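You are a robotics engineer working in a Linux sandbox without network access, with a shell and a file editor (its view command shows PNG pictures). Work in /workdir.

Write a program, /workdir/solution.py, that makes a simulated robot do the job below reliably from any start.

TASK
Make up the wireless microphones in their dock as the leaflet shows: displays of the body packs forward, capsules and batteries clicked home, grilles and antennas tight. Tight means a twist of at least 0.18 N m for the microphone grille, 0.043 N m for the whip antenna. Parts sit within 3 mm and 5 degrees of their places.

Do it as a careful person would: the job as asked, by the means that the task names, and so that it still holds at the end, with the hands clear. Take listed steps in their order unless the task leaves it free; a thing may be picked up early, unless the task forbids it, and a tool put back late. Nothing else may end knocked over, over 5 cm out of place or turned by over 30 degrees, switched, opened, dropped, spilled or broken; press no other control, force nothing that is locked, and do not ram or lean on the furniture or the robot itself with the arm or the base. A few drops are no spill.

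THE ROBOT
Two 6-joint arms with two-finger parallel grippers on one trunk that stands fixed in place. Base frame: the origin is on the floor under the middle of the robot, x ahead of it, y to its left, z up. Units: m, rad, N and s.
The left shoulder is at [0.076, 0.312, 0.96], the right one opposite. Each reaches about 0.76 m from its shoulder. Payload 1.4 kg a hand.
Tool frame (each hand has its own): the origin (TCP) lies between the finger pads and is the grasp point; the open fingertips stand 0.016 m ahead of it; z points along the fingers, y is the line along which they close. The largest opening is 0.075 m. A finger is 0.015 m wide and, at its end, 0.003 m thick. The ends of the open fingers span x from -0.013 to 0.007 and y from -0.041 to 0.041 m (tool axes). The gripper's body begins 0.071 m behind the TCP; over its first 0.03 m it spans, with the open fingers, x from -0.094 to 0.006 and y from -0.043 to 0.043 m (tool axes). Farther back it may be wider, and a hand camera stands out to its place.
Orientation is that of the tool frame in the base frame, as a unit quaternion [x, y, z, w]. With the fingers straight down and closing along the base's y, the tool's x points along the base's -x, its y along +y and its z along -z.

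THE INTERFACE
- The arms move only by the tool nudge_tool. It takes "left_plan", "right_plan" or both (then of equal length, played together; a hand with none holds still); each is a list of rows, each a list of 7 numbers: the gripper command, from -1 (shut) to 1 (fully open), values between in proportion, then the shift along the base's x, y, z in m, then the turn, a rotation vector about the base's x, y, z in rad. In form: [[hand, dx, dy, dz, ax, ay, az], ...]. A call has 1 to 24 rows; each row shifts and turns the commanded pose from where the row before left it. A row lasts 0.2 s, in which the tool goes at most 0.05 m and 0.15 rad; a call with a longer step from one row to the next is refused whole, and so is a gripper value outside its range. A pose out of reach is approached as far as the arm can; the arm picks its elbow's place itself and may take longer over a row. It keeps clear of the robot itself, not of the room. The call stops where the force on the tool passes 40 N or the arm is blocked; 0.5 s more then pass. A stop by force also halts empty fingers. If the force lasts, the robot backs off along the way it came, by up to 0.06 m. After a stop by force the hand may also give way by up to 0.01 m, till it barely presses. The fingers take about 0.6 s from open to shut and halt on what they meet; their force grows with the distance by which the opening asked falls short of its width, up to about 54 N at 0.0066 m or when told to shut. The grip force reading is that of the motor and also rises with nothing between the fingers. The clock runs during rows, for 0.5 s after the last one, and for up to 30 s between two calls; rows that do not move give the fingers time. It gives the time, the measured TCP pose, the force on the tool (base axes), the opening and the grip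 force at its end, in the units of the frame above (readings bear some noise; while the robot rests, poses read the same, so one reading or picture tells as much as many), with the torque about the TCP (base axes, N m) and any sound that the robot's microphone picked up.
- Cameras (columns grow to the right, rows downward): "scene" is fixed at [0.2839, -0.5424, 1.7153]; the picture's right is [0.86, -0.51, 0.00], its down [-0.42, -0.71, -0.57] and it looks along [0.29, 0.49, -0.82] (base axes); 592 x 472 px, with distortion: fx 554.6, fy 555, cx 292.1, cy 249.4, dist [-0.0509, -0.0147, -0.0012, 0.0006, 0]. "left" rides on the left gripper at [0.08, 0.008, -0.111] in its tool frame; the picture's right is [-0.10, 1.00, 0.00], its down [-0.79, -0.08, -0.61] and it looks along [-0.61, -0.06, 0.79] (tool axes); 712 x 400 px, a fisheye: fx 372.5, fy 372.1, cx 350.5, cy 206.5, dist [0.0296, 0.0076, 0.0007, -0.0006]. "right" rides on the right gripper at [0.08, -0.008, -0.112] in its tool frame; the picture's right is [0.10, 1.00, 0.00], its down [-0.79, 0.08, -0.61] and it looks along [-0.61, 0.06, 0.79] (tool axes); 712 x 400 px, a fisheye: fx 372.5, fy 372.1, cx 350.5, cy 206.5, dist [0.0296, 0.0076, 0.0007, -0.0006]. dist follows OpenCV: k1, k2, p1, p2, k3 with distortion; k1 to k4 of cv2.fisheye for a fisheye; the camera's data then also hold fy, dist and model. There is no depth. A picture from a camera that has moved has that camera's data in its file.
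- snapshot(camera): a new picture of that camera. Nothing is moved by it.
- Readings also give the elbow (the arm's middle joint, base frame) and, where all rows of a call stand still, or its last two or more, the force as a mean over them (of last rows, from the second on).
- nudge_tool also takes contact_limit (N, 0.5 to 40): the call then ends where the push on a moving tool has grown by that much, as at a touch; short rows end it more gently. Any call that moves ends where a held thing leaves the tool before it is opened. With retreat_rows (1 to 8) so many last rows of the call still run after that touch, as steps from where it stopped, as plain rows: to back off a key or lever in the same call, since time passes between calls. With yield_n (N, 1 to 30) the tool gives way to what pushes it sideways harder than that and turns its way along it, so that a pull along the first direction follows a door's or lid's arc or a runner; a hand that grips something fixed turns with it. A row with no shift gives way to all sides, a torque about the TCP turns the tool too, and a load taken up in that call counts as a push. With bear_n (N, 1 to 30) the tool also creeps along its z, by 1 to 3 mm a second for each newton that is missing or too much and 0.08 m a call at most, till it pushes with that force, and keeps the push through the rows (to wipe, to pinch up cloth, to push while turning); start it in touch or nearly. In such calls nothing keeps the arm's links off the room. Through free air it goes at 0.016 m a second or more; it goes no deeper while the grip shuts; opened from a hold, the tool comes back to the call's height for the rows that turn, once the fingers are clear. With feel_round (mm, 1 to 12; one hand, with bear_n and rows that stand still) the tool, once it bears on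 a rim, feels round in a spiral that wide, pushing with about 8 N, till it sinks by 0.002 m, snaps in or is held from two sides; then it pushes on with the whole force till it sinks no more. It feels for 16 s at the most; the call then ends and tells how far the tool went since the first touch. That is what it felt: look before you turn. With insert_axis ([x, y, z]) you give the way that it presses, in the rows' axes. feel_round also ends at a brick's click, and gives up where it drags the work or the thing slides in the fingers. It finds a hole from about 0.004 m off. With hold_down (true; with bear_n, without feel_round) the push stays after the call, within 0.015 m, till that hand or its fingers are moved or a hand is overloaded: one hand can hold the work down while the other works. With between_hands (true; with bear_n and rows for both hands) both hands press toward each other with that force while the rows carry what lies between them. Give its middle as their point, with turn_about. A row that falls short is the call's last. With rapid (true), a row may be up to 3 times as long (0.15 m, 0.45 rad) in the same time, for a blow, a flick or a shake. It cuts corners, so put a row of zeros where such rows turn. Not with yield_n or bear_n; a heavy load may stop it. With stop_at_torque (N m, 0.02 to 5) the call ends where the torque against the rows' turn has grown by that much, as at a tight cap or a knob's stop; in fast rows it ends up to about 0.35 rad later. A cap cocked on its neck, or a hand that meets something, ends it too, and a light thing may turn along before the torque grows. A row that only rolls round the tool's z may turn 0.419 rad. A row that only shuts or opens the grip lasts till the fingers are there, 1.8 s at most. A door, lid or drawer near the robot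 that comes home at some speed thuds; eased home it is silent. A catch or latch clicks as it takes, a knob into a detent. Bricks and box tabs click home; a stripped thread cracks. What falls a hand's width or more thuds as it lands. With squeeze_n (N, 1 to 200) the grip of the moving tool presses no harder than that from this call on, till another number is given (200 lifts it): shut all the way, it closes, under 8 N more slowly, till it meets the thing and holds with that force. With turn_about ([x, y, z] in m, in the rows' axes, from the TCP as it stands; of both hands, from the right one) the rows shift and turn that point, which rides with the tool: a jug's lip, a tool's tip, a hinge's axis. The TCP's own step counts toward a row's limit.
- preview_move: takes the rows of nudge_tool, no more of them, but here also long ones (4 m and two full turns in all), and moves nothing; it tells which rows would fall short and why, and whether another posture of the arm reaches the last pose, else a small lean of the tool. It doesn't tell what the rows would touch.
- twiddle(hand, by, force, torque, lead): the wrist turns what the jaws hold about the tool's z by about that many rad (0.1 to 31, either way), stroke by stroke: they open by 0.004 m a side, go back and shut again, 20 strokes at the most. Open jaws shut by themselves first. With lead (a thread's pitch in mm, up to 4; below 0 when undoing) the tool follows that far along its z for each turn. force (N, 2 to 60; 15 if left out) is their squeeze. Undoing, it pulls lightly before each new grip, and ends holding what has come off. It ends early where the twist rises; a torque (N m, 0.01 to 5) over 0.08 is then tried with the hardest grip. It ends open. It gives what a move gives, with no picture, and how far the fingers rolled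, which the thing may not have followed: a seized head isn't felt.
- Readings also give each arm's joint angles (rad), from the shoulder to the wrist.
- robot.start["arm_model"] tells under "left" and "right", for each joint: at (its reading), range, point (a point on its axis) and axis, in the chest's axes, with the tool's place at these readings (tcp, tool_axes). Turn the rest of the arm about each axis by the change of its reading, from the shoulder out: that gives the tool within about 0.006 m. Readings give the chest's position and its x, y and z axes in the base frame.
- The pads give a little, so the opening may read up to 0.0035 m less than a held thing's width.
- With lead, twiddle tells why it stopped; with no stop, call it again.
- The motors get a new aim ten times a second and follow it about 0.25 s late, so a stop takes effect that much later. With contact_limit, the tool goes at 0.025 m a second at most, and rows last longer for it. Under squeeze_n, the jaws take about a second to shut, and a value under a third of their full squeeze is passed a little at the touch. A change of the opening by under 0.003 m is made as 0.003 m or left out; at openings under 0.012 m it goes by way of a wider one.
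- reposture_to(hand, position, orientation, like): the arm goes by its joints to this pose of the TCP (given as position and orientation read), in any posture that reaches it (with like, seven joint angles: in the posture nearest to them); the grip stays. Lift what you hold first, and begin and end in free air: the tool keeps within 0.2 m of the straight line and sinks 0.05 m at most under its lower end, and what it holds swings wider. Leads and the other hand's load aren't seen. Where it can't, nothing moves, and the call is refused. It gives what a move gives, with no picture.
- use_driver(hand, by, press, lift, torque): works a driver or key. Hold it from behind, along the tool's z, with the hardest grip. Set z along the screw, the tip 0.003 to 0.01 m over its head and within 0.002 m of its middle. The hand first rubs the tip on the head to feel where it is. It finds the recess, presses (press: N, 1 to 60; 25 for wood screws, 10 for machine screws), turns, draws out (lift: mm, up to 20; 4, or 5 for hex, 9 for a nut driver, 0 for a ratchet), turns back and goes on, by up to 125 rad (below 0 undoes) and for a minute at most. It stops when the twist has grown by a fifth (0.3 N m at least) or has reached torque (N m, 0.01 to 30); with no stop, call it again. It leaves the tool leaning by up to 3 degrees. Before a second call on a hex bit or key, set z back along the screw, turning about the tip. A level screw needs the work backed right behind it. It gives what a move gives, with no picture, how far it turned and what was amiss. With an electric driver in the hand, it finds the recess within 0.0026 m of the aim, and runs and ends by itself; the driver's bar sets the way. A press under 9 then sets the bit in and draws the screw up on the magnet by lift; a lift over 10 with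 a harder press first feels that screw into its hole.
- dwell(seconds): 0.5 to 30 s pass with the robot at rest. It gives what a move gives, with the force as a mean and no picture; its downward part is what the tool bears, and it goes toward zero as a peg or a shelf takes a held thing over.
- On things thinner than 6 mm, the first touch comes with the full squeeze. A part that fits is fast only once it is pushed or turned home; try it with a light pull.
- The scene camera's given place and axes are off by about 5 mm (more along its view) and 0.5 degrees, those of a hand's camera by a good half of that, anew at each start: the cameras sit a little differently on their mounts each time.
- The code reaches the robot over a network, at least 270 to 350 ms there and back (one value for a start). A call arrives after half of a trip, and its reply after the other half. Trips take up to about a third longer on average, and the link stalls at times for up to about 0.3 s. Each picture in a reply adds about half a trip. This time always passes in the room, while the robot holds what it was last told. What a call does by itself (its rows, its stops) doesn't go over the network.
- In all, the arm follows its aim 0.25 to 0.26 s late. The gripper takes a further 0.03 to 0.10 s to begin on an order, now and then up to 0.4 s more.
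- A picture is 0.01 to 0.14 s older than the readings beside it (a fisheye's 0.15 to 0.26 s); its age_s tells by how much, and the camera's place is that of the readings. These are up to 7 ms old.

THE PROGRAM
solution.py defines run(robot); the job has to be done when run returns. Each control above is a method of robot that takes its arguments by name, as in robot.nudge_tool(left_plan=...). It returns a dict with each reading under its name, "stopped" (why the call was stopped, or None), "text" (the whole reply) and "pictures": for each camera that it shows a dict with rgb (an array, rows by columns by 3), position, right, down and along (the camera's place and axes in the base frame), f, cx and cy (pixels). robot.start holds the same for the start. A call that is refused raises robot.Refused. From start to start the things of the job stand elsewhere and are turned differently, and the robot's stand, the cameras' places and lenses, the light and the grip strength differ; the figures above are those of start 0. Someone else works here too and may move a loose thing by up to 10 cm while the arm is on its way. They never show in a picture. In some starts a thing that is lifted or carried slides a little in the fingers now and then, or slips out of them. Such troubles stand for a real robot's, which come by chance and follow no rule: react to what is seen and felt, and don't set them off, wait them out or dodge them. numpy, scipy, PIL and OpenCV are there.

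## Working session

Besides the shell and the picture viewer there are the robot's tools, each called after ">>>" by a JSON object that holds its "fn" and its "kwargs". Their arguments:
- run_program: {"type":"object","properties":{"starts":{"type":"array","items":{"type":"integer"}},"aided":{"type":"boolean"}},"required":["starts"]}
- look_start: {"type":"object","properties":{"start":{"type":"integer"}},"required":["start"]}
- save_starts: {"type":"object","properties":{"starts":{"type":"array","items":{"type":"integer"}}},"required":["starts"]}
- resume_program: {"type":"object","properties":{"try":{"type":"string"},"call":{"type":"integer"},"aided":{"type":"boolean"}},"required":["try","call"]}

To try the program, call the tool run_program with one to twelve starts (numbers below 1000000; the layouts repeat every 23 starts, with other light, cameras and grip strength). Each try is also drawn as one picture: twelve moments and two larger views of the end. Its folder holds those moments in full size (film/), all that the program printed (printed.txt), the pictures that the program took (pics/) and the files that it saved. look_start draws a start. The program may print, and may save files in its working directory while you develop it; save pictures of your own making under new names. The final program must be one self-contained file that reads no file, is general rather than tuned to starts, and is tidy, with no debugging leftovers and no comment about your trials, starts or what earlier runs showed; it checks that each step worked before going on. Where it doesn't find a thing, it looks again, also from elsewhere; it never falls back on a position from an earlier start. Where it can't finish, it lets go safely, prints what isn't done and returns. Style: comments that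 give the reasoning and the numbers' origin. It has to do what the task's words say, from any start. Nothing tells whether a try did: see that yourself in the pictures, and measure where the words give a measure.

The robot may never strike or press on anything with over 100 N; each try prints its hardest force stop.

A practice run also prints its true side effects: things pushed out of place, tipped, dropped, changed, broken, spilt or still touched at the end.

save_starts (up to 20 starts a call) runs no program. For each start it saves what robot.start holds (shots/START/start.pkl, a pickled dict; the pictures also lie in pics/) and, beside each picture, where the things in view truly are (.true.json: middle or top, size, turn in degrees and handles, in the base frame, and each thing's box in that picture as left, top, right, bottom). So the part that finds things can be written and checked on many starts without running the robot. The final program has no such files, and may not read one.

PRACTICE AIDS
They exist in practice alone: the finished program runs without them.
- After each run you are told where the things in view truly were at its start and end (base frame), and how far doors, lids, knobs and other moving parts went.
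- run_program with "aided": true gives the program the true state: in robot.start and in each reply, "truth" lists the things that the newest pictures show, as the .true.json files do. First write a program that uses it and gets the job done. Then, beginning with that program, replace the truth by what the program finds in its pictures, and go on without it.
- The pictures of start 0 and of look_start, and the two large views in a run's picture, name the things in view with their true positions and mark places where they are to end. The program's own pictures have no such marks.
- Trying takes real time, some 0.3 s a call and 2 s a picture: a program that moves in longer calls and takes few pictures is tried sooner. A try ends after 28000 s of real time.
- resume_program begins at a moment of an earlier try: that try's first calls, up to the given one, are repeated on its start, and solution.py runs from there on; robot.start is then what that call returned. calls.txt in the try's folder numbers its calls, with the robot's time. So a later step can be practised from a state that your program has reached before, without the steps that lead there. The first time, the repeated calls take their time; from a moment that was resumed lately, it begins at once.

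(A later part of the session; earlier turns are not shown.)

View /workdir/view/a.png

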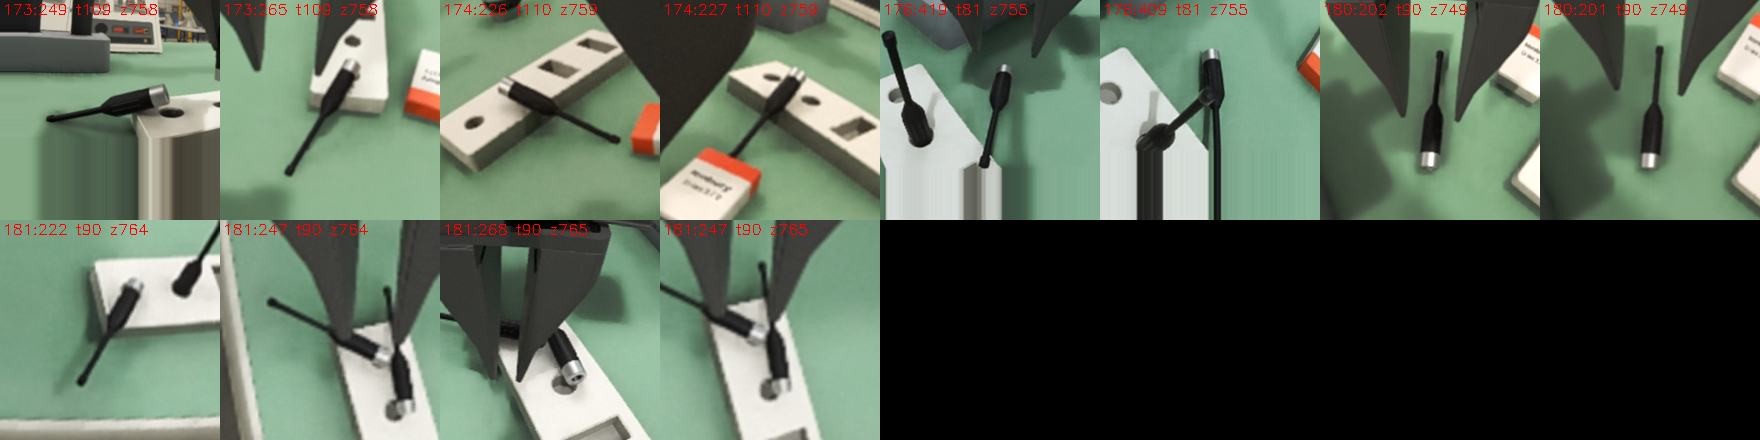

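```bash
cd /workdir && export OPENBLAS_NUM_THREADS=1 PYTHONPATH=$PYTHONPATH:dev && python3 - <<'E'
from ed import edit
edit('src/b_shapes.py',("""ANTENNA_HOLES = ""","""# An antenna that drops as it is lifted may lie on its holder, or lean on that with its whip or with its thick end.
PROPPED = [lying(22.1), lying(6.4, 9 * DEG), lying(24.6, -14 * DEG), lying(32, -19 * DEG)]
ANTENNA_HOLES = """))
edit('src/e_sight.py',("""            guesses += [(1.5, T, holder) for T in holes[allowed(holes[:, :2, 3])]]
""","""            guesses += [(1.5, T, holder) for T in holes[allowed(holes[:, :2, 3])]]
            guesses += [(0.9, T, None) for rest in PROPPED * thing.fell for T in canvas.search(
                shape, rest, lambda xy: allowed(xy) & (np.linalg.norm(xy - holder.middle[:2], axis=1) < 0.14), self.rng)]
"""),
("""            middle = place(T, shape.centre)
            decided""","""            middle = place(T, (0, 0, 24 * MM) if shape is ANTENNA else shape.centre)  # of what shows by its colour
            decided"""),
("""            if agreed > 0.55 - slack and canvas.stands_free(shape, T) > 0.7 - slack:
""","""            if agreed > 0.55 - slack and canvas.stands_free(shape, T) > 0.7 - slack and (parent or self.borne(shape, T)):
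"""),
("""    def polish(self, canvas, thing, offers):""","""    def borne(self, shape, T):
        \"\"\"Whether a pose is possible. An antenna that isn't flat on the table has to touch the holder.\"\"\"
        apart = min((HOLDER.distance(place(inverse(holder.T) @ T, shape.skin)).min() for holder in self.all(HOLDER)), default=1)
        return shape is not ANTENNA or (apart > -3 * MM and (apart < 3 * MM or not raised(shape, T)))

    def polish(self, canvas, thing, offers):"""),
("spread_of(1.0, 1.5) if thing.may_roll and T[2, 2] < 0.9 else RESTING","spread_of(1.0, 1.5) if raised(thing.shape, T) else RESTING"),
("""class Thing(Frame):""","""def raised(shape, T):
    \"\"\"Whether a fallen part rests on a curve or an edge, so that its height and tilt are not exactly known.\"\"\"
    return shape in (GRILLE, ANTENNA) and T[2, 2] < 0.9 and place(T, shape.centre)[2] > TABLE_Z + 0.01


class Thing(Frame):"""))
E
grep -n "def raised" src/*.py
cat > dev/t80.py <<'E'
from offline import *
G=load(); globals().update(G)
import builtins,types,time; print=builtins.print
SH={s.name:s for s in STOCK}; ims=[]; t0=time.time(); cnt=0
for ok in pickle.load(open('/tmp/ant.pkl','rb')):
  print('\n##',ok[0]['run'],ok[0]['t']['tilt'],ok[0]['t']['centre'],end=': ')
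  for o in ok:
    v=View(o['picture'],o['T']); c=np.array(o['t']['centre']); cv=Canvas(v); fi=iter(FINGERS[::-1]+FINGERS); cnt+=1
    scr=[(next(fi) if n=='finger' else PALM if n=='palm' else SH[n],T) for n,T in o['bodies']]; scr=[(s,T) for s,T in scr if not(s is ANTENNA and T[2,2]<.5 and np.linalg.norm(place(T,s.centre)-c)<.035)]
    outline=c[:2]+.15*np.array([[1,1],[1,-1],[-1,1],[-1,-1]])
    for s,T in scr:
        if s.name in('finger','palm'): cv.blank(cv.covered(s,T)[0],8)
    for s,T in scr:
        if s.name not in('finger','palm'): cv.paint(s,T)
    if cv.depth[cv.under(v.project(c))[0]]==0: continue
    th=Thing(Estimate(),ANTENNA); th.fell=True; H=Thing(Estimate(),HOLDER); H.rest_on(None,next(T for s,T in scr if s is HOLDER),RESTING)
    w=Sight.__new__(Sight); w.things=[H]; w.lost=[th]; w.rng=np.random.default_rng(0); w.screens=lambda *a:scr
    gs=w.guesses(cv,th,outline); offers=w.offers(cv,th,gs); r=None; why='g%do%d'%(len(gs),len(offers))
    while offers and r is None:
        best=[x for x in offers[:3] if x[0]>.7*offers[0][0]]; r=w.polish(cv,th,best); offers=offers[len(best):]
    s=why if r is None else '%.0f/%.0f e%.0f'%(np.arccos(r[0][2,2])/DEG,np.arctan2(r[0][1,2],r[0][0,2])/DEG,np.linalg.norm(place(r[0],ANTENNA.centre)-c)*1e3)
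    print('[%.2f %s]'%(o['dist'],s),end=' ')
    u=v.project(c); rr=int(.07/v.grain(c)); im=cv2.resize(cv2.getRectSubPix(v.rgb,(2*rr+1,2*rr+1),tuple(map(float,u))),(180,180),interpolation=cv2.INTER_CUBIC)
    if r:
        e=Edges(v,[(ANTENNA,r[0])],[0],rr/20)
        for p in (v.project(e.points([(ANTENNA,r[0])]))-u)*180/(2*rr+1)+89.5: cv2.circle(im,(int(p[0]*8),int(p[1]*8)),6,(255,0,0),-1,8,3)
    im=im[::-1,::-1].copy(); cv2.putText(im,'%d:%d %s'%(o['run'],o['look'],s),(2,14),0,.42,(0,0,255),1); ims.append(im)
print((time.time()-t0)/cnt); ims+=[0*ims[0]]*(-len(ims)%10); cv2.imwrite('view/a.png',np.vstack([np.hstack(ims[i:i+10]) for i in range(0,len(ims),10)])[...,::-1])
E
python3 dev/t80.py
```

```text
src/e_sight.py:36:def raised(shape, T):
src/e_world.py:104:        def raised(q, lift, scatter):

## 173 109 [0.449, -0.319, 0.758]: [0.46 104/72 e8] [0.43 104/74 e7] [0.14 104/85 e10] [0.24 104/73 e7] [0.46 90/75 e11] [0.46 104/73 e8] [0.46 104/73 e9] [0.39 104/73 e7] [0.46 104/72 e9] 
## 174 110 [0.425, -0.313, 0.759]: [0.43 109/-165 e6] [0.27 104/-170 e7] [0.30 104/-161 e9] [0.46 g10o0] [0.43 109/-165 e5] [0.43 104/-169 e8] [0.44 109/-165 e6] [0.43 90/-166 e10] 
## 176 81 [0.362, -0.365, 0.755]: [0.47 81/-110 e4] [0.47 81/-110 e4] [0.47 81/-110 e4] [0.22 90/-105 e10] [0.49 81/-110 e4] [0.18 81/-110 e4] 
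## 180 90 [0.527, -0.207, 0.749]: [0.25 90/-52 e7] [0.20 90/-51 e6] [0.17 90/-52 e6] 
## 181 90 [0.446, -0.145, 0.764]: [0.45 g9o0] [0.47 90/-168 e2] [0.41 109/-169 e6] [0.45 g9o0] [0.47 109/-174 e5] [0.43 109/-166 e6] 
## 181 90 [0.493, -0.13, 0.765]: [0.48 109/-174 e49] [0.47 109/-167 e53] [0.44 109/-170 e50] [0.46 109/-166 e53] [0.48 109/-175 e49] [0.47 109/-167 e53] 0.38404071106100984
```

View /workdir/view/a.png

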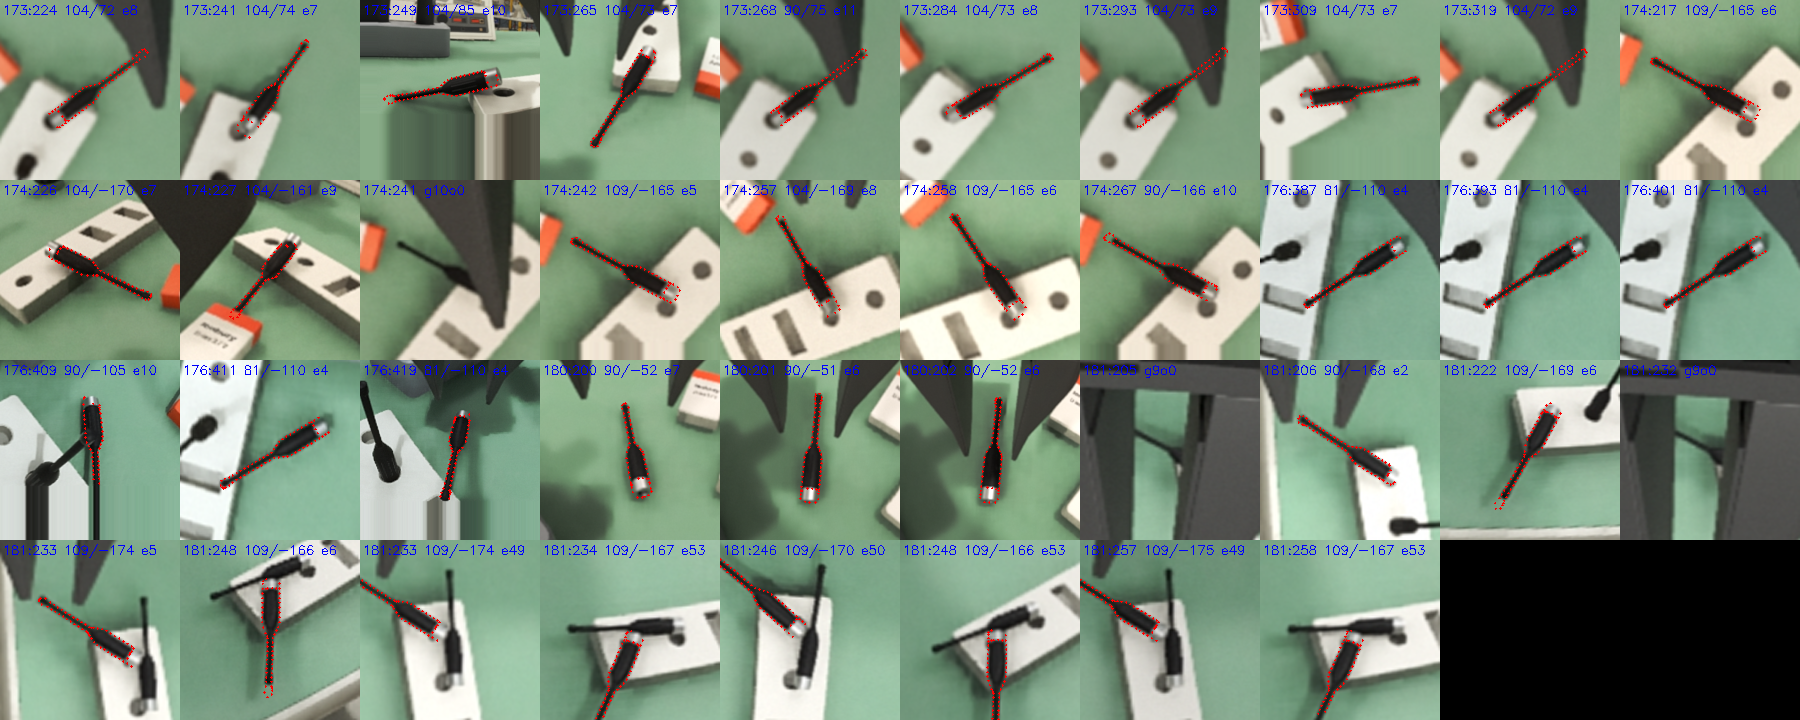

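```bash
cd /workdir && export OPENBLAS_NUM_THREADS=1 PYTHONPATH=$PYTHONPATH:dev && sed -i 's/raised(/perched(/' src/e_sight.py && python3 - <<'E'
from ed import edit
edit('src/e_sight.py',("""            thing.rest_on(None, T, spread_of(1.0, 1.5) if perched(thing.shape, T) else RESTING)
            thing.loosen(spread_of((200, 200, 0), (0, 0, 3)))
""","""            thing.rest_on(None, T, spread_of(0.8, 1.8) if perched(thing.shape, T) else RESTING)
            thing.loosen(spread_of((200, 200, 0), 0) + 3 * thing.freedom)
"""))
E
cat > dev/drops.py <<'E'
def run(robot):
    job = Job(Spy(robot)); CAP[0] = 1500
    rng = np.random.default_rng(int(robot.start['left_position'][0] * 1e4)); plain = Hands.travel; met = set()
    def travel(h, arm, q):
        if arm.load and arm.load not in met:
            met.add(arm.load)
            if arm.load.shape in (GRILLE, ANTENNA) and (route := h.world.route(arm, q)):
                path = np.vstack([np.linspace(a, b, int(abs(b - a).max() / .03) + 2)[1:] for a, b in zip([arm.goal] + route, route)])
                high = np.nonzero(arm.tool(path)[:, 2, 3] > arm.T[2, 3] + rng.uniform(.02, .08))[0]
                k = min(list(high[:1]) + [int(len(path) * rng.uniform(.15, .55))])
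                arm.follow(path[:k + 1]); arm.open_to(min(arm.width + .012, WIDEST)); arm.shut(30)
                print('INJECTED drop of', arm.load.name, tr(h.world, arm.load))
                job.loose = lambda seat, t=arm.load: [x for x in Job.loose(job, seat) if x is t or x.shape is not t.shape]
                raise Trouble('(injected)')
        return plain(h, arm, q)
    Hands.travel = travel
    Job.screw = lambda job, seat: None
    global checkpoint; checkpoint = lambda *a: None
    for i in (0, 1, 7, 9, 11):
        job.attend_to(job.seats[i])
    job.clear_hands(put_down=True)
    builtins.print('t=%.0f calls=%d looks=%d done=%s' % (job.world.robot.t, job.world.robot.n, LOOKS[0], [s.name for s in job.seats if s.done]))
E
cat > dev/prune.sh <<'E'
#!/bin/sh
for d in "$@"; do find "$d" -mindepth 1 -maxdepth 1 ! -name dbg.txt ! -name printed.txt ! -name calls.txt -exec rm -rf {} +; done
E
chmod +x dev/prune.sh; dev/prune.sh runs/057_* runs/058_*; rm -f /tmp/gr2_*.pkl /tmp/chart_* /tmp/st_*; du -sh runs; dev/build.sh dev/drops.py && python3 dev/lint.py; (timeout 200 python3 dev/t65.py 3 2 11 & python3 dev/fnd.py 23 59 66 2>&1 | grep -v register; wait); rm -rf dev/src_059; cp -r src dev/src_059
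```

```text
502M	runs
ok   L19 CH3 antenna pose 0 at [ 480. -211.] h157 cpu 9 t 343: 
ok   L1 CH3 antenna pose 0 at [ 430. -205.] h-11 cpu 5 t 286: 
23 9s rms 0.9 lost [] off []
59 11s rms 1.1 lost [] off []
66 10s rms 1.2 lost ['capsule'] off []
```

```bash
cd /workdir && export OPENBLAS_NUM_THREADS=1 PYTHONPATH=$PYTHONPATH:dev && SRC=dev/src_058 python3 dev/fnd.py 66 2>&1 | grep -v register
```

```text
66 12s rms 1.2 lost ['capsule'] off []
```

>>> {"fn": "run_program", "kwargs": {"starts": [173,174,175,176,178,180,181,182], "aided": true}}

```text
start 173: the program crashed; ended at 1503 s after 811 calls; force stops 0; side effects: none; picture: runs/059_start173/film.png
truly, at the start (base frame, m): charging dock middle [0.63, -0.16, 0.765], turned 98.0 degrees; microphone handle middle [0.501, 0.048, 0.758], turned -84.0 degrees; red channel ring middle [0.35, 0.028, 0.748], turned 6.0 degrees; microphone handle middle [0.611, 0.157, 0.758], turned -127.0 degrees; blue channel ring middle [0.512, -0.195, 0.748], turned -105.0 degrees; black body pack middle [0.363, -0.173, 0.786], turned -177.0 degrees; beige body pack middle [0.623, -0.527, 0.786], turned -8.0 degrees; microphone capsule middle [0.421, -0.079, 0.752], turned 159.0 degrees; microphone grille middle [0.573, -0.428, 0.77], turned -156.0 degrees; microphone capsule middle [0.511, -0.285, 0.752], turned 147.0 degrees; microphone grille middle [0.493, -0.061, 0.77], turned 108.0 degrees; whip antenna middle [0.437, -0.36, 0.788], turned -85.0 degrees; slim battery middle [0.37, -0.372, 0.749], turned 168.0 degrees; whip antenna middle [0.44, -0.4, 0.788], turned -85.0 degrees; slim battery middle [0.528, -0.587, 0.749], turned 48.0 degrees; parts holder middle [0.442, -0.422, 0.75],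 turned -85.0 degrees
truly, at the end (base frame, m): charging dock middle [0.538, 0.012, 0.765], turned 106.0 degrees; microphone handle middle [0.565, -0.107, 0.834], turned -77.0 degrees; red channel ring middle [0.35, 0.028, 0.748], turned 6.0 degrees; microphone handle middle [0.611, 0.158, 0.758], turned -127.0 degrees; blue channel ring middle [0.512, -0.195, 0.748], turned -105.0 degrees; black body pack middle [0.363, -0.173, 0.786], turned -177.0 degrees; beige body pack middle [0.623, -0.527, 0.786], turned -8.0 degrees; microphone grille middle [0.52, -0.355, 0.767], turned 111.0 degrees; microphone capsule middle [0.511, -0.285, 0.752], turned 147.0 degrees; microphone grille middle [0.483, -0.061, 0.77], turned 108.0 degrees; whip antenna middle [0.437, -0.36, 0.788], turned -85.0 degrees; slim battery middle [0.37, -0.372, 0.749], turned 168.0 degrees; whip antenna middle [0.44, -0.4, 0.788], turned -85.0 degrees; slim battery middle [0.528, -0.587, 0.749], turned 48.0 degrees; parts holder middle [0.442, -0.422, 0.75], turned -85.0 degrees
time cap

start 174: the program ran to its end; ended at 818 s after 493 calls; force stops 0; side effects: none; picture: runs/059_start174/film.png
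truly, at the start (base frame, m): charging dock middle [0.607, -0.019, 0.765], turned 102.0 degrees; microphone handle middle [0.425, 0.204, 0.758], turned -93.0 degrees; red channel ring middle [0.425, 0.385, 0.748], turned 43.0 degrees; microphone handle middle [0.604, 0.308, 0.758], turned -92.0 degrees; blue channel ring middle [0.467, 0.102, 0.748], turned 165.0 degrees; black body pack middle [0.631, -0.294, 0.786], turned -30.0 degrees; beige body pack middle [0.381, -0.135, 0.786], turned -24.0 degrees; microphone capsule middle [0.454, 0.019, 0.752], turned 34.0 degrees; microphone grille middle [0.389, -0.229, 0.77], turned 2.0 degrees; microphone capsule middle [0.374, 0.028, 0.752], turned 97.0 degrees; microphone grille middle [0.651, -0.427, 0.77], turned -171.0 degrees; whip antenna middle [0.468, -0.275, 0.788], turned -90.0 degrees; slim battery middle [0.344, -0.35, 0.749], turned 111.0 degrees; whip antenna middle [0.468, -0.315, 0.788], turned -90.0 degrees; slim battery middle [0.374, -0.489, 0.749], turned 119.0 degrees; parts holder middle [0.468, -0.337, 0.75], turned -90.0 degrees
truly, at the end (base frame, m): charging dock middle [0.607, -0.018, 0.765], turned 102.0 degrees; microphone handle middle [0.624, -0.14, 0.834], turned -118.0 degrees; red channel ring middle [0.425, 0.385, 0.748], turned 43.0 degrees; microphone handle middle [0.604, 0.308, 0.758], turned -92.0 degrees; blue channel ring middle [0.467, 0.102, 0.748], turned 165.0 degrees; black body pack middle [0.59, 0.009, 0.796], turned 101.0 degrees; beige body pack middle [0.381, -0.135, 0.786], turned -24.0 degrees; microphone capsule middle [0.454, 0.019, 0.752], turned 34.0 degrees; microphone grille middle [0.624, -0.14, 0.93], turned 56.0 degrees; microphone capsule middle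 [0.374, 0.028, 0.752], turned 97.0 degrees; microphone grille middle [0.651, -0.427, 0.77], turned -171.0 degrees; whip antenna middle [0.588, 0.031, 0.878], turned 11.0 degrees; slim battery middle [0.344, -0.35, 0.749], turned 111.0 degrees; whip antenna middle [0.468, -0.315, 0.788], turned -91.0 degrees; slim battery middle [0.374, -0.489, 0.749], turned 119.0 degrees; parts holder middle [0.468, -0.337, 0.75], turned -91.0 degrees
t=818 calls=493 looks=107 done=['the dock', 'CH1 handle', 'CH1 grille', 'CH3 black pack', 'CH3 antenna']

start 175: the program ran to its end; ended at 705 s after 405 calls; force stops 0; side effects: none; picture: runs/059_start175/film.png
truly, at the start (base frame, m): charging dock middle [0.56, 0.016, 0.765], turned 62.0 degrees; microphone handle middle [0.426, 0.248, 0.758], turned -93.0 degrees; red channel ring middle [0.297, 0.22, 0.748], turned -141.0 degrees; microphone handle middle [0.403, 0.364, 0.758], turned -84.0 degrees; blue channel ring middle [0.391, 0.146, 0.748], turned -19.0 degrees; black body pack middle [0.403, -0.454, 0.786], turned 79.0 degrees; beige body pack middle [0.632, -0.329, 0.786], turned 17.0 degrees; microphone capsule middle [0.382, 0.043, 0.752], turned 66.0 degrees; microphone grille middle [0.306, -0.27, 0.77], turned 2.0 degrees; microphone capsule middle [0.499, -0.2, 0.752], turned 117.0 degrees; microphone grille middle [0.306, -0.342, 0.77], turned -69.0 degrees; whip antenna middle [0.386, -0.198, 0.788], turned -88.0 degrees; slim battery middle [0.362, -0.035, 0.749], turned 174.0 degrees; whip antenna middle [0.387, -0.238, 0.788], turned -88.0 degrees; slim battery middle [0.593, -0.244, 0.749], turned -13.0 degrees; parts holder middle [0.388, -0.26, 0.75], turned -88.0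 degrees
truly, at the end (base frame, m): charging dock middle [0.499, 0.04, 0.765], turned 85.0 degrees; microphone handle middle [0.482, -0.081, 0.834], turned -121.0 degrees; red channel ring middle [0.297, 0.22, 0.748], turned -141.0 degrees; microphone handle middle [0.403, 0.364, 0.758], turned -84.0 degrees; blue channel ring middle [0.391, 0.146, 0.748], turned -19.0 degrees; black body pack middle [0.491, 0.071, 0.796], turned 84.0 degrees; beige body pack middle [0.632, -0.329, 0.786], turned 17.0 degrees; microphone capsule middle [0.382, 0.043, 0.752], turned 66.0 degrees; microphone grille middle [0.328, -0.299, 0.767], turned 44.0 degrees; microphone capsule middle [0.499, -0.2, 0.752], turned 117.0 degrees; whip antenna middle [0.495, 0.093, 0.878], turned 131.0 degrees; slim battery middle [0.362, -0.035, 0.749], turned 174.0 degrees; whip antenna middle [0.387, -0.238, 0.788], turned -88.0 degrees; slim battery middle [0.593, -0.244, 0.749], turned -13.0 degrees; parts holder middle [0.388, -0.26, 0.75], turned -88.0 degrees
t=705 calls=405 looks=94 done=['the dock', 'CH1 handle', 'CH1 grille', 'CH3 black pack', 'CH3 antenna']

start 176: the program ran to its end; ended at 557 s after 300 calls; force stops 0; side effects: none; picture: runs/059_start176/film.png
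truly, at the start (base frame, m): charging dock middle [0.436, -0.158, 0.765], turned -146.0 degrees; microphone handle middle [0.255, 0.036, 0.758], turned -78.0 degrees; red channel ring middle [0.468, 0.209, 0.748], turned 139.0 degrees; microphone handle middle [0.273, 0.153, 0.758], turned -68.0 degrees; blue channel ring middle [0.207, -0.271, 0.748], turned 158.0 degrees; black body pack middle [0.215, -0.157, 0.786], turned 22.0 degrees; beige body pack middle [0.522, -0.498, 0.786], turned -92.0 degrees; microphone capsule middle [0.202, -0.064, 0.752], turned 176.0 degrees; microphone grille middle [0.201, -0.425, 0.77], turned 84.0 degrees; microphone capsule middle [0.467, 0.017, 0.752], turned 92.0 degrees; microphone grille middle [0.208, -0.553, 0.77], turned 128.0 degrees; whip antenna middle [0.295, -0.349, 0.788], turned -64.0 degrees; slim battery middle [0.49, -0.349, 0.749], turned -61.0 degrees; whip antenna middle [0.313, -0.385, 0.788], turned -64.0 degrees; slim battery middle [0.294, -0.544, 0.749], turned -57.0 degrees; parts holder middle [0.322, -0.405, 0.75], turned -64.0 degrees
truly, at the end (base frame, m): charging dock middle [0.436, -0.158, 0.765], turned -146.0 degrees; microphone handle middle [0.542, -0.096, 0.834], turned -128.0 degrees; microphone handle middle [0.273, 0.153, 0.758], turned -68.0 degrees; blue channel ring middle [0.207, -0.271, 0.748], turned 158.0 degrees; black body pack middle [0.417, -0.184, 0.796], turned -146.0 degrees; beige body pack middle [0.522, -0.498, 0.786], turned -92.0 degrees; microphone capsule middle [0.202, -0.064, 0.752], turned 176.0 degrees; microphone grille middle [0.542, -0.096, 0.93], turned 38.0 degrees; microphone grille middle [0.208, -0.553, 0.77], turned 128.0 degrees; whip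 antenna middle [0.365, -0.29, 0.749], turned -41.0 degrees; slim battery middle [0.49, -0.349, 0.749], turned -61.0 degrees; whip antenna middle [0.312, -0.383, 0.788], turned -64.0 degrees; slim battery middle [0.294, -0.544, 0.749], turned -57.0 degrees; parts holder middle [0.321, -0.403, 0.75], turned -64.0 degrees
t=532 calls=300 looks=70 done=['the dock', 'CH1 handle', 'CH1 grille', 'CH3 black pack']

start 178: the program ran to its end; ended at 1163 s after 650 calls; force stops 0; side effects: radio grille0 on the floor; picture: runs/059_start178/film.png
truly, at the start (base frame, m): charging dock middle [0.605, -0.018, 0.765], turned -88.0 degrees; microphone handle middle [0.477, 0.207, 0.758], turned -93.0 degrees; red channel ring middle [0.472, -0.031, 0.748], turned -81.0 degrees; microphone handle middle [0.658, 0.235, 0.758], turned -102.0 degrees; blue channel ring middle [0.409, 0.045, 0.748], turned 44.0 degrees; black body pack middle [0.696, -0.288, 0.786], turned -70.0 degrees; beige body pack middle [0.439, -0.49, 0.786], turned 59.0 degrees; microphone capsule middle [0.484, 0.026, 0.752], turned 101.0 degrees; microphone grille middle [0.455, -0.103, 0.77], turned -102.0 degrees; microphone capsule middle [0.458, 0.137, 0.752], turned 41.0 degrees; microphone grille middle [0.598, -0.286, 0.77], turned -166.0 degrees; whip antenna middle [0.489, -0.281, 0.788], turned -90.0 degrees; slim battery middle [0.422, -0.199, 0.749], turned -32.0 degrees; whip antenna middle [0.488, -0.321, 0.788], turned -90.0 degrees; slim battery middle [0.69, -0.389, 0.749], turned 143.0 degrees; parts holder middle [0.488, -0.343, 0.75], turned -90.0 degrees
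truly, at the end (base frame, m): charging dock middle [0.605, -0.018, 0.765], turned -88.0 degrees; microphone handle middle [0.477, 0.207, 0.758], turned -93.0 degrees; red channel ring middle [0.472, -0.031, 0.748], turned -81.0 degrees; microphone handle middle [0.609, 0.104, 0.834], turned -109.0 degrees; blue channel ring middle [0.409, 0.045, 0.748], turned 44.0 degrees; black body pack middle [0.616, -0.047, 0.796], turned -90.0 degrees; beige body pack middle [0.439, -0.49, 0.786], turned 59.0 degrees; microphone capsule middle [0.484, 0.026, 0.752], turned 101.0 degrees; microphone grille middle [0.488, -0.083, 0.028], turned -43.0 degrees; microphone capsule middle [0.458, 0.137, 0.752], turned 41.0 degrees; microphone grille middle [0.598, -0.286, 0.77], turned -166.0 degrees; whip antenna middle [0.507, -0.319, 0.765], turned 0.0 degrees; slim battery middle [0.422, -0.199, 0.749], turned -32.0 degrees; whip antenna middle [0.614, -0.069, 0.878], turned -79.0 degrees; slim battery middle [0.69, -0.389, 0.749], turned 143.0 degrees; parts holder middle [0.488, -0.343, 0.75], turned -90.0 degrees
t=1163 calls=650 looks=170 done=['the dock', 'CH1 handle', 'CH3 black pack', 'CH3 antenna']

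start 180: the program ran to its end; ended at 594 s after 366 calls; force stops 0; side effects: none; picture: runs/059_start180/film.png
truly, at the start (base frame, m): charging dock middle [0.609, 0.036, 0.765], turned -107.0 degrees; microphone handle middle [0.493, 0.263, 0.758], turned -85.0 degrees; red channel ring middle [0.393, -0.027, 0.748], turned -138.0 degrees; microphone handle middle [0.478, 0.354, 0.758], turned -106.0 degrees; blue channel ring middle [0.447, 0.152, 0.748], turned 13.0 degrees; black body pack middle [0.622, -0.219, 0.786], turned -9.0 degrees; beige body pack middle [0.352, -0.323, 0.786], turned 135.0 degrees; microphone capsule middle [0.498, -0.198, 0.752], turned 150.0 degrees; microphone grille middle [0.571, -0.296, 0.77], turned 140.0 degrees; microphone capsule middle [0.455, 0.042, 0.752], turned -16.0 degrees; microphone grille middle [0.431, -0.123, 0.77], turned -30.0 degrees; whip antenna middle [0.43, -0.226, 0.788], turned -90.0 degrees; slim battery middle [0.352, -0.108, 0.749], turned 162.0 degrees; whip antenna middle [0.43, -0.266, 0.788], turned -90.0 degrees; slim battery middle [0.497, -0.29, 0.749], turned 7.0 degrees; parts holder middle [0.43, -0.288, 0.75], turned -90.0 degrees
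truly, at the end (base frame, m): charging dock middle [0.609, 0.036, 0.765], turned -107.0 degrees; microphone handle middle [0.653, 0.151, 0.834], turned -77.0 degrees; red channel ring middle [0.393, -0.027, 0.748], turned -138.0 degrees; microphone handle middle [0.478, 0.354, 0.758], turned -106.0 degrees; blue channel ring middle [0.447, 0.152, 0.748], turned 13.0 degrees; black body pack middle [0.611, 0.004, 0.796], turned -107.0 degrees; beige body pack middle [0.352, -0.323, 0.786], turned 135.0 degrees; microphone capsule middle [0.498, -0.198, 0.752], turned 150.0 degrees; microphone grille middle [0.571, -0.296, 0.77], turned 140.0 degrees; microphone capsule middle [0.455, 0.042, 0.752], turned -16.0 degrees; microphone grille middle [0.653, 0.151, 0.93], turned 147.0 degrees; whip antenna middle [0.603, -0.016, 0.878], turned -149.0 degrees; slim battery middle [0.352, -0.108, 0.749], turned 162.0 degrees; whip antenna middle [0.429, -0.265, 0.788], turned -89.0 degrees; slim battery middle [0.497, -0.29, 0.749], turned 7.0 degrees; parts holder middle [0.429, -0.287, 0.75], turned -89.0 degrees
t=593 calls=366 looks=84 done=['the dock', 'CH1 handle', 'CH1 grille', 'CH3 black pack', 'CH3 antenna']

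start 181: the program crashed; ended at 1507 s after 771 calls; force stops 0; side effects: none; picture: runs/059_start181/film.png
truly, at the start (base frame, m): charging dock middle [0.581, 0.122, 0.765], turned -58.0 degrees; microphone handle middle [0.392, 0.238, 0.758], turned -35.0 degrees; red channel ring middle [0.316, -0.004, 0.748], turned -78.0 degrees; microphone handle middle [0.284, 0.257, 0.758], turned -41.0 degrees; blue channel ring middle [0.331, 0.084, 0.748], turned 136.0 degrees; black body pack middle [0.39, 0.1, 0.786], turned -46.0 degrees; beige body pack middle [0.386, -0.058, 0.786], turned 72.0 degrees; microphone capsule middle [0.185, 0.094, 0.752], turned -147.0 degrees; microphone grille middle [0.625, -0.144, 0.77], turned 108.0 degrees; microphone capsule middle [0.295, 0.118, 0.752], turned -123.0 degrees; microphone grille middle [0.433, 0.007, 0.77], turned 132.0 degrees; whip antenna middle [0.484, -0.137, 0.788], turned -40.0 degrees; slim battery middle [0.736, -0.276, 0.749], turned 46.0 degrees; whip antenna middle [0.515, -0.163, 0.788], turned -40.0 degrees; slim battery middle [0.651, -0.237, 0.749], turned 133.0 degrees; leaflet middle [0.716, 0.295, 0.875], turned -48.0 degrees
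truly, at the end (base frame, m): charging dock middle [0.573, 0.165, 0.765], turned -50.0 degrees; microphone handle middle [0.5, 0.264, 0.834], turned -91.0 degrees; red channel ring middle [0.316, -0.004, 0.748], turned -78.0 degrees; blue channel ring middle [0.331, 0.084, 0.748], turned 136.0 degrees; black body pack middle [0.599, 0.149, 0.796], turned -50.0 degrees; beige body pack middle [0.386, -0.058, 0.786], turned 72.0 degrees; microphone capsule middle [0.185, 0.094, 0.752], turned -147.0 degrees; microphone grille middle [0.625, -0.144, 0.77], turned 108.0 degrees; microphone capsule middle [0.295, 0.118, 0.752], turned -123.0 degrees; whip antenna middle [0.515, -0.102, 0.784], turned -28.0 degrees; slim battery middle [0.736, -0.276, 0.749], turned 46.0 degrees; whip antenna middle [0.514, -0.163, 0.788], turned -40.0 degrees; slim battery middle [0.651, -0.237, 0.749], turned 133.0 degrees; parts holder middle [0.531, -0.177, 0.75], turned -40.0 degrees
time cap

start 182: the program ran to its end; ended at 567 s after 343 calls; force stops 0; side effects: none; picture: runs/059_start182/film.png
truly, at the start (base frame, m): charging dock middle [0.505, 0.052, 0.765], turned -86.0 degrees; microphone handle middle [0.529, 0.254, 0.758], turned -91.0 degrees; red channel ring middle [0.384, 0.125, 0.748], turned -10.0 degrees; microphone handle middle [0.47, 0.351, 0.758], turned -101.0 degrees; blue channel ring middle [0.374, 0.036, 0.748], turned -19.0 degrees; black body pack middle [0.666, -0.385, 0.786], turned -41.0 degrees; beige body pack middle [0.649, -0.277, 0.786], turned 139.0 degrees; microphone capsule middle [0.536, -0.173, 0.752], turned -172.0 degrees; microphone grille middle [0.394, -0.139, 0.77], turned 159.0 degrees;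 microphone capsule middle [0.607, 0.139, 0.752], turned -84.0 degrees; microphone grille middle [0.559, -0.262, 0.77], turned -64.0 degrees; whip antenna middle [0.47, -0.216, 0.788], turned -97.0 degrees; slim battery middle [0.368, -0.268, 0.749], turned -52.0 degrees; whip antenna middle [0.465, -0.256, 0.788], turned -97.0 degrees; slim battery middle [0.471, -0.449, 0.749], turned 77.0 degrees; parts holder middle [0.462, -0.278, 0.75], turned -97.0 degrees
truly, at the end (base frame, m): charging dock middle [0.505, 0.052, 0.765], turned -86.0 degrees; microphone handle middle [0.504, 0.174, 0.834], turned -98.0 degrees; red channel ring middle [0.384, 0.125, 0.748], turned -10.0 degrees; microphone handle middle [0.47, 0.351, 0.758], turned -101.0 degrees; blue channel ring middle [0.374, 0.036, 0.748], turned -19.0 degrees; black body pack middle [0.518, 0.023, 0.796], turned -87.0 degrees; beige body pack middle [0.649, -0.277, 0.786], turned 139.0 degrees; microphone capsule middle [0.536, -0.172, 0.752], turned -172.0 degrees; microphone grille middle [0.504, 0.174, 0.93], turned -166.0 degrees; microphone capsule middle [0.607, 0.139, 0.752], turned -84.0 degrees; microphone grille middle [0.559, -0.263, 0.77], turned -61.0 degrees; whip antenna middle [0.468, -0.217, 0.788], turned -96.0 degrees; slim battery middle [0.368, -0.268, 0.749], turned -52.0 degrees; whip antenna middle [0.517, 0.001, 0.878], turned -7.0 degrees; slim battery middle [0.471, -0.449, 0.749], turned 77.0 degrees; parts holder middle [0.461, -0.278, 0.75], turned -96.0 degrees
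t=567 calls=343 looks=85 done=['the dock', 'CH1 handle', 'CH1 grille', 'CH3 black pack', 'CH3 antenna']
```

```bash
cd /workdir; for n in 173 174 175 176 178 180 181 182; do echo "### $n"; grep -v "^   " runs/059_start$n/dbg.txt | cut -c1-170 | sed -n '/CH1 grille/,$p' | head -48; done
```

```text
### 173
== CH1 grille  t=188
  legs [('right', 45, 0, 0.4, 1.0)]
CH1 grille: the right arm was stopped: stopped in row 3 (right hand): the held thing left the tool; the commanded pose is now the measured one
the grille slipped out of the right hand
== CH1 grille  t=223
  legs [('right', 40, 0, 0.4, 1.1)]
INJECTED drop of grille grille(640 -426 767 y-107 t90)
CH1 grille: (injected)
the grille slipped out of the right hand
== CH1 grille  t=264
  drag grille 7 0.08 [0.4 0.5 0.4 0.9 0.4 0.4 0.7]
  drag right tilt 30 roll -98 [-9.4 28.  54.8] [-69.3 -40.    0. ] grille(640 -426 767 y-107 t90)
  drag grille 7 0.08 [0.9 0.5 0.4 0.4 0.5 0.4 0.5 0.5 0.4]
  drag right tilt 30 roll 73 [-8.8  0.4 67. ] [-56.6  56.6   0. ] grille(614 -453 767 y-123 t90)
  drag grille 7 0.08 [0.4 0.4]
  drag right tilt 15 roll -48 [ -7.6 -26.3  35.1] [-40.   69.3   0. ] grille(547 -420 767 y-70 t90)
  drag grille 7 0.08 []
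  drag grille 7 0.14 []
  drag grille 7 0.2 []
  drag grille 7 0.26 []
  drag dock 4 0.04 [0.4 0.4 0.4 0.4 0.4 0.4 0.4 0.4 0.4 0.4 0.4 0.4 0.4 0.4 0.4 0.4 0.4 0.4 0.4 0.4 0.4 0.4 0.4 0.4 0.4 0.4 0.4 0.4 0.4 0.4 0.4 0.4 0.4 0.4 0.4 0.4 0.4 0.
  drag left tilt 41 roll -37 [153.7   2.   24. ] [34.6 20.   0. ] dock(630 -160 765 y98 t0)
  drag grille 7 0.08 []
  drag grille 7 0.14 []
  drag grille 7 0.2 []
  drag grille 7 0.26 []
  drag dock 1 0.04 [0.4 0.4 0.4 0.4 0.4 0.4 0.4 0.4 0.4 0.4 0.4 0.4]
  drag left tilt 41 roll -23 [153.7   2.   24. ] [20.  34.6  0. ] dock(650 -141 765 y88 t0)
CH1 grille: the left arm did not get where it was sent
== CH1 grille  t=654
  drag grille 7 0.08 []
  drag grille 7 0.14 []
  drag grille 7 0.2 []
  drag grille 7 0.26 []
  drag dock 1 0.04 [0.4 0.4 0.4 0.4 0.4 0.4 0.4 0.4 0.4]
  drag left tilt 40 roll -13 [153.7   2.   24. ] [-20.   34.6   0. ] dock(657 -95 765 y82 t0)
  drag grille 7 0.08 []
  drag grille 7 0.14 []
  drag grille 7 0.2 []
  drag grille 7 0.26 []
  drag dock 2 0.04 [0.4 0.4 0.4 0.4 0.4 0.4 0.4 0.4 0.4]
  drag left tilt 41 roll -15 [153.7   2.   24. ] [-28.3 -28.3   0. ] dock(639 -57 765 y87 t0)
  drag grille 7 0.08 []
  drag grille 7 0.14 []
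  drag grille 7 0.2 []
  drag grille 7 0.26 []
  drag dock 4 0.04 [0.4 0.4 0.4 0.4 0.4 0.4 0.4 0.4]
  drag left tilt 31 roll -20 [153.7   6.   24. ] [-34.6 -20.    0. ] dock(633 -59 765 y89 t0)
### 174
== CH1 grille  t=190
  legs [('right', 40, 0, 0.5, 1.1)]
INJECTED drop of grille -
CH1 grille: (injected)
the grille slipped out of the right hand
== CH1 grille  t=238
  legs [('right', 135, 0, 0.6, 1.6), ('left', 55, 0, 1.7, 1.6)]
CH1 grille: the grille lies otherwise than planned for
== CH1 grille  t=285
  legs [('left', -127, 0, 0.7, 1.8), ('left', 55, 0, 1.7, 1.6)]
  legs [('left', 55, 0, 0.6, 1.5)]
  legs [('left', 30, 0, 0.3, 1.5), ('right', 50, 0, 1.6, 1.0)]
  legs [('right', 50, 0, 0.3, 1.0)]
== CH3 black pack  t=475
  legs [('right', 30, 8, 0.5, 1.8), ('left', 55, 10, 1.7, 2.0)]
  legs [('left', 55, 10, 0.5, 1.9)]
== CH3 antenna  t=626
  legs [('right', 55, 5, 0.6, 0.9)]
INJECTED drop of antenna antenn(468 -315 788 y-91 t0)
CH3 antenna: (injected)
the antenna slipped out of the right hand
== CH3 antenna  t=665
  legs [('right', -90, 3, 0.5, 1.8), ('right', 80, 3, 2.4, 1.1)]
  legs [('right', 80, 3, 1.2, 1.1)]
### 175
== CH1 grille  t=146
  legs [('left', 55, 0, 0.4, 1.0)]
INJECTED drop of grille grille(334 -305 768 y74 t110)
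CH1 grille: (injected)
the grille slipped out of the left hand
== CH1 grille  t=227
  legs [('right', -105, 0, 0.7, 1.8), ('right', 55, 0, 1.7, 1.6)]
CH1 grille: the grille is not where it was thought to be
== CH1 grille  t=266
  legs [('right', 30, 0, 0.6, 1.0)]
== CH3 black pack  t=342
  drag dock 4 0.04 [inf inf inf inf inf inf inf inf inf inf inf inf inf inf inf inf inf inf inf inf inf inf inf inf inf inf inf inf inf inf inf inf inf inf inf inf inf in
  drag dock 4 0.07 [inf inf inf inf inf inf inf inf 4.  inf 3.7 inf 3.7 4.1 3.7 4.1 3.7 4.9 3.9 inf]
  drag left tilt 31 roll 5 [71.  6. 24.] [-67.6  18.1   0. ] dock(560 16 765 y62 t0)
  legs [('right', 35, 4, 1.0, 1.6)]
== CH3 antenna  t=506
  legs [('left', 55, 5, 0.4, 0.9)]
INJECTED drop of antenna antenn(387 -238 788 y-88 t0)
CH3 antenna: (injected)
the antenna slipped out of the left hand
== CH3 antenna  t=555
  legs [('right', 80, 6, 1.9, 1.1)]
### 176
== CH1 grille  t=142
  legs [('right', -37, 1, 0.6, 1.9)]
INJECTED drop of grille grille(228 -437 770 y84 t0)
CH1 grille: (injected)
the grille slipped out of the right hand
== CH1 grille  t=183
  legs [('right', -30, 0, 0.5, 1.9)]
== CH3 black pack  t=260
  legs [('right', -15, 8, 0.4, 1.7), ('right', 10, 10, 1.7, 1.3)]
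  legs [('right', 10, 10, 0.5, 1.3)]
== CH3 antenna  t=401
  legs [('left', 55, 5, 0.6, 0.9)]
INJECTED drop of antenna antenn(312 -383 788 y-64 t0)
CH3 antenna: (injected)
the antenna slipped out of the left hand
== CH3 antenna  t=449
CH3 antenna: the antenna is gone from its place
== CH3 antenna  t=493
  drag antenna 11 0.08 []
  drag antenna 11 0.14 []
  drag antenna 11 0.2 []
  drag antenna 11 0.26 []
  drag antenna 11 0.08 []
  drag antenna 11 0.14 []
CH3 antenna: no grasp brings it to its place
== CH3 antenna  t=532
  drag antenna 11 0.08 []
  drag antenna 11 0.14 []
  drag antenna 11 0.2 []
  drag antenna 11 0.26 []
  drag antenna 11 0.08 []
  drag antenna 11 0.14 []
CH3 antenna: no grasp brings it to its place
### 178
== CH1 grille  t=170
  legs [('left', 55, 0, 0.4, 1.0)]
CH1 grille: the grille is not where it was thought to be
== CH1 grille  t=191
  legs [('left', 50, 0, 0.4, 1.0)]
INJECTED drop of grille grille(598 -286 770 y-166 t0)
CH1 grille: (injected)
the grille slipped out of the left hand
== CH1 grille  t=241
CH1 grille: it is nowhere to be seen
== CH1 grille  t=357
CH1 grille: it is nowhere to be seen
== CH1 grille  t=474
CH1 grille: it is nowhere to be seen
== CH1 grille  t=583
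CH1 grille: it is nowhere to be seen
== CH1 grille  t=732
CH1 grille: it is nowhere to be seen
== CH1 grille  t=840
CH1 grille: it is nowhere to be seen
== CH3 black pack  t=966
  legs [('right', 65, 0, 0.9, 1.3)]
== CH3 antenna  t=1034
  legs [('right', 55, 5, 0.5, 0.9)]
INJECTED drop of antenna antenn(507 -271 800 y-88 t0)
CH3 antenna: (injected)
the antenna slipped out of the right hand
== CH3 antenna  t=1073
  legs [('right', 50, 5, 0.5, 1.0)]
### 180
== CH1 grille  t=156
  legs [('left', 55, 0, 0.4, 1.0)]
INJECTED drop of grille grille(450 -96 770 y125 t0)
CH1 grille: (injected)
the grille slipped out of the left hand
== CH1 grille  t=196
  legs [('left', 50, 0, 0.4, 1.1)]
== CH3 black pack  t=271
  legs [('right', 30, 8, 0.4, 1.8), ('right', 65, 0, 2.2, 1.6)]
  legs [('right', 65, 0, 1.0, 1.6)]
== CH3 antenna  t=425
  legs [('left', 55, 5, 0.5, 0.9)]
INJECTED drop of antenna antenn(429 -265 788 y-89 t0)
CH3 antenna: (injected)
the antenna slipped out of the left hand
== CH3 antenna  t=472
  legs [('right', 90, 3, 1.1, 1.7), ('right', 80, 3, 2.3, 1.1)]
  legs [('right', 80, 3, 1.2, 1.1)]
### 181
== CH1 grille  t=128
  legs [('left', 30, 0, 0.4, 1.0)]
INJECTED drop of grille grille(433 208 767 y-127 t90)
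CH1 grille: (injected)
the grille slipped out of the left hand
== CH1 grille  t=177
  drag grille 14 0.08 [0.4 0.4 0.4]
  drag left tilt 15 roll 37 [-9.5 22.6 51.7] [-80.   0.   0.] grille(433 208 767 y-127 t90)
  drag grille 14 0.08 [0.4 0.4]
  drag right tilt 30 roll 93 [-8.2 24.1 58.7] [-80.   0.   0.] grille(413 186 766 y-114 t90)
  drag grille 14 0.08 [0.4 0.8]
  drag left tilt 15 roll -24 [ -7.3 -26.7  22.2] [ 0. 80.  0.] grille(352 165 766 y-74 t90)
  drag grille 14 0.08 []
  drag grille 14 0.14 []
  drag grille 14 0.2 []
  drag grille 14 0.26 []
  drag dock 1 0.04 [0.4 0.4 0.4 0.4 0.4 0.4 0.4 0.4 0.4 0.4 0.4 0.4 0.4]
  drag left tilt 30 roll 40 [30. 37. 24.] [20.  34.6  0. ] dock(581 122 765 y-58 t0)
  drag grille 14 0.08 []
  drag grille 14 0.14 []
  drag grille 14 0.2 []
  drag grille 14 0.26 []
  drag dock 1 0.04 [0.4 0.4 0.4 0.4 0.4 0.4 0.4]
  drag left tilt 30 roll 28 [30. 37. 24.] [-34.6 -20.    0. ] dock(604 165 765 y-41 t0)
  drag grille 14 0.08 []
  drag grille 14 0.14 []
  drag grille 14 0.2 []
  drag grille 14 0.26 []
  drag dock 5 0.04 [0.4 0.4 0.4 0.4 0.4 0.4 0.4 0.4 0.4 0.4 0.4 0.4 0.4 0.4 0.4 0.4 0.4 0.4 0.4 0.4 0.4 0.4 0.4 0.4 0.4 0.4 0.4 0.4 0.4 0.4 0.4 0.4 0.4 0.4 0.4 0.4 0.4 0.
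 0.4 0.4 0.4 0.4 0.4 0.4 0.4 0.4 0.4]
  drag left tilt 30 roll 45 [30. 37. 24.] [38.6 10.4  0. ] dock(538 145 765 y-61 t0)
CH1 grille: no grasp brings it to its place
== CH1 grille  t=637
  drag grille 14 0.08 []
  drag grille 14 0.14 []
  drag grille 14 0.2 []
  drag grille 14 0.26 []
  drag dock 1 0.04 [0.4 0.4 0.4 0.4 0.4 0.4 0.4 0.4]
  drag left tilt 30 roll 34 [30. 37. 24.] [-38.6 -10.4   0. ] dock(591 150 765 y-49 t0)
  drag grille 14 0.08 []
  drag grille 14 0.14 []
  drag grille 14 0.2 []
  drag grille 14 0.26 []
  drag dock 6 0.04 [0.4 0.4 0.4 0.4 0.4 0.4 0.4 0.4 0.4 0.4 0.4 0.4 0.4 0.4 0.4 0.4 0.4 0.4 0.4 0.4 0.4 0.4 0.4 0.4 0.4 0.4 0.4 0.4 0.4 0.4 0.4 0.4 0.4 0.4 0.4 0.4 0.4 0.
 0.4 0.4 0.4 0.4 0.4 0.4 0.4 0.4 0.4 0.4 0.4 0.4 0.4 0.4 0.4 0.4 0.4 0.4 0.4 0.4 0.4]
  drag left tilt 40 roll 42 [112.  37.  24.] [40.  0.  0.] dock(528 145 765 y-67 t0)
  drag grille 14 0.08 []
  drag grille 14 0.14 []
### 182
== CH1 grille  t=162
  legs [('right', 55, 0, 0.9, 1.1)]
CH1 grille: the right arm was stopped: stopped in row 3 (right hand): the held thing left the tool; the commanded pose is now the measured one
the grille slipped out of the right hand
== CH1 grille  t=194
  legs [('left', 45, 0, 0.4, 1.0)]
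INJECTED drop of grille grille(424 -107 770 y165 t0)
CH1 grille: (injected)
the grille slipped out of the left hand
== CH1 grille  t=248
  legs [('left', 50, 0, 0.4, 1.0)]
== CH3 black pack  t=320
  legs [('right', 65, 0, 1.5, 1.4)]
== CH3 antenna  t=385
  legs [('left', 55, 5, 0.5, 0.9)]
INJECTED drop of antenna antenn(488 -218 800 y-87 t1)
CH3 antenna: (injected)
the antenna slipped out of the left hand
== CH3 antenna  t=433
  legs [('right', -75, 3, 3.3, 2.4), ('right', 80, 3, 2.4, 1.4)]
  legs [('right', 80, 3, 1.2, 1.4)]
```

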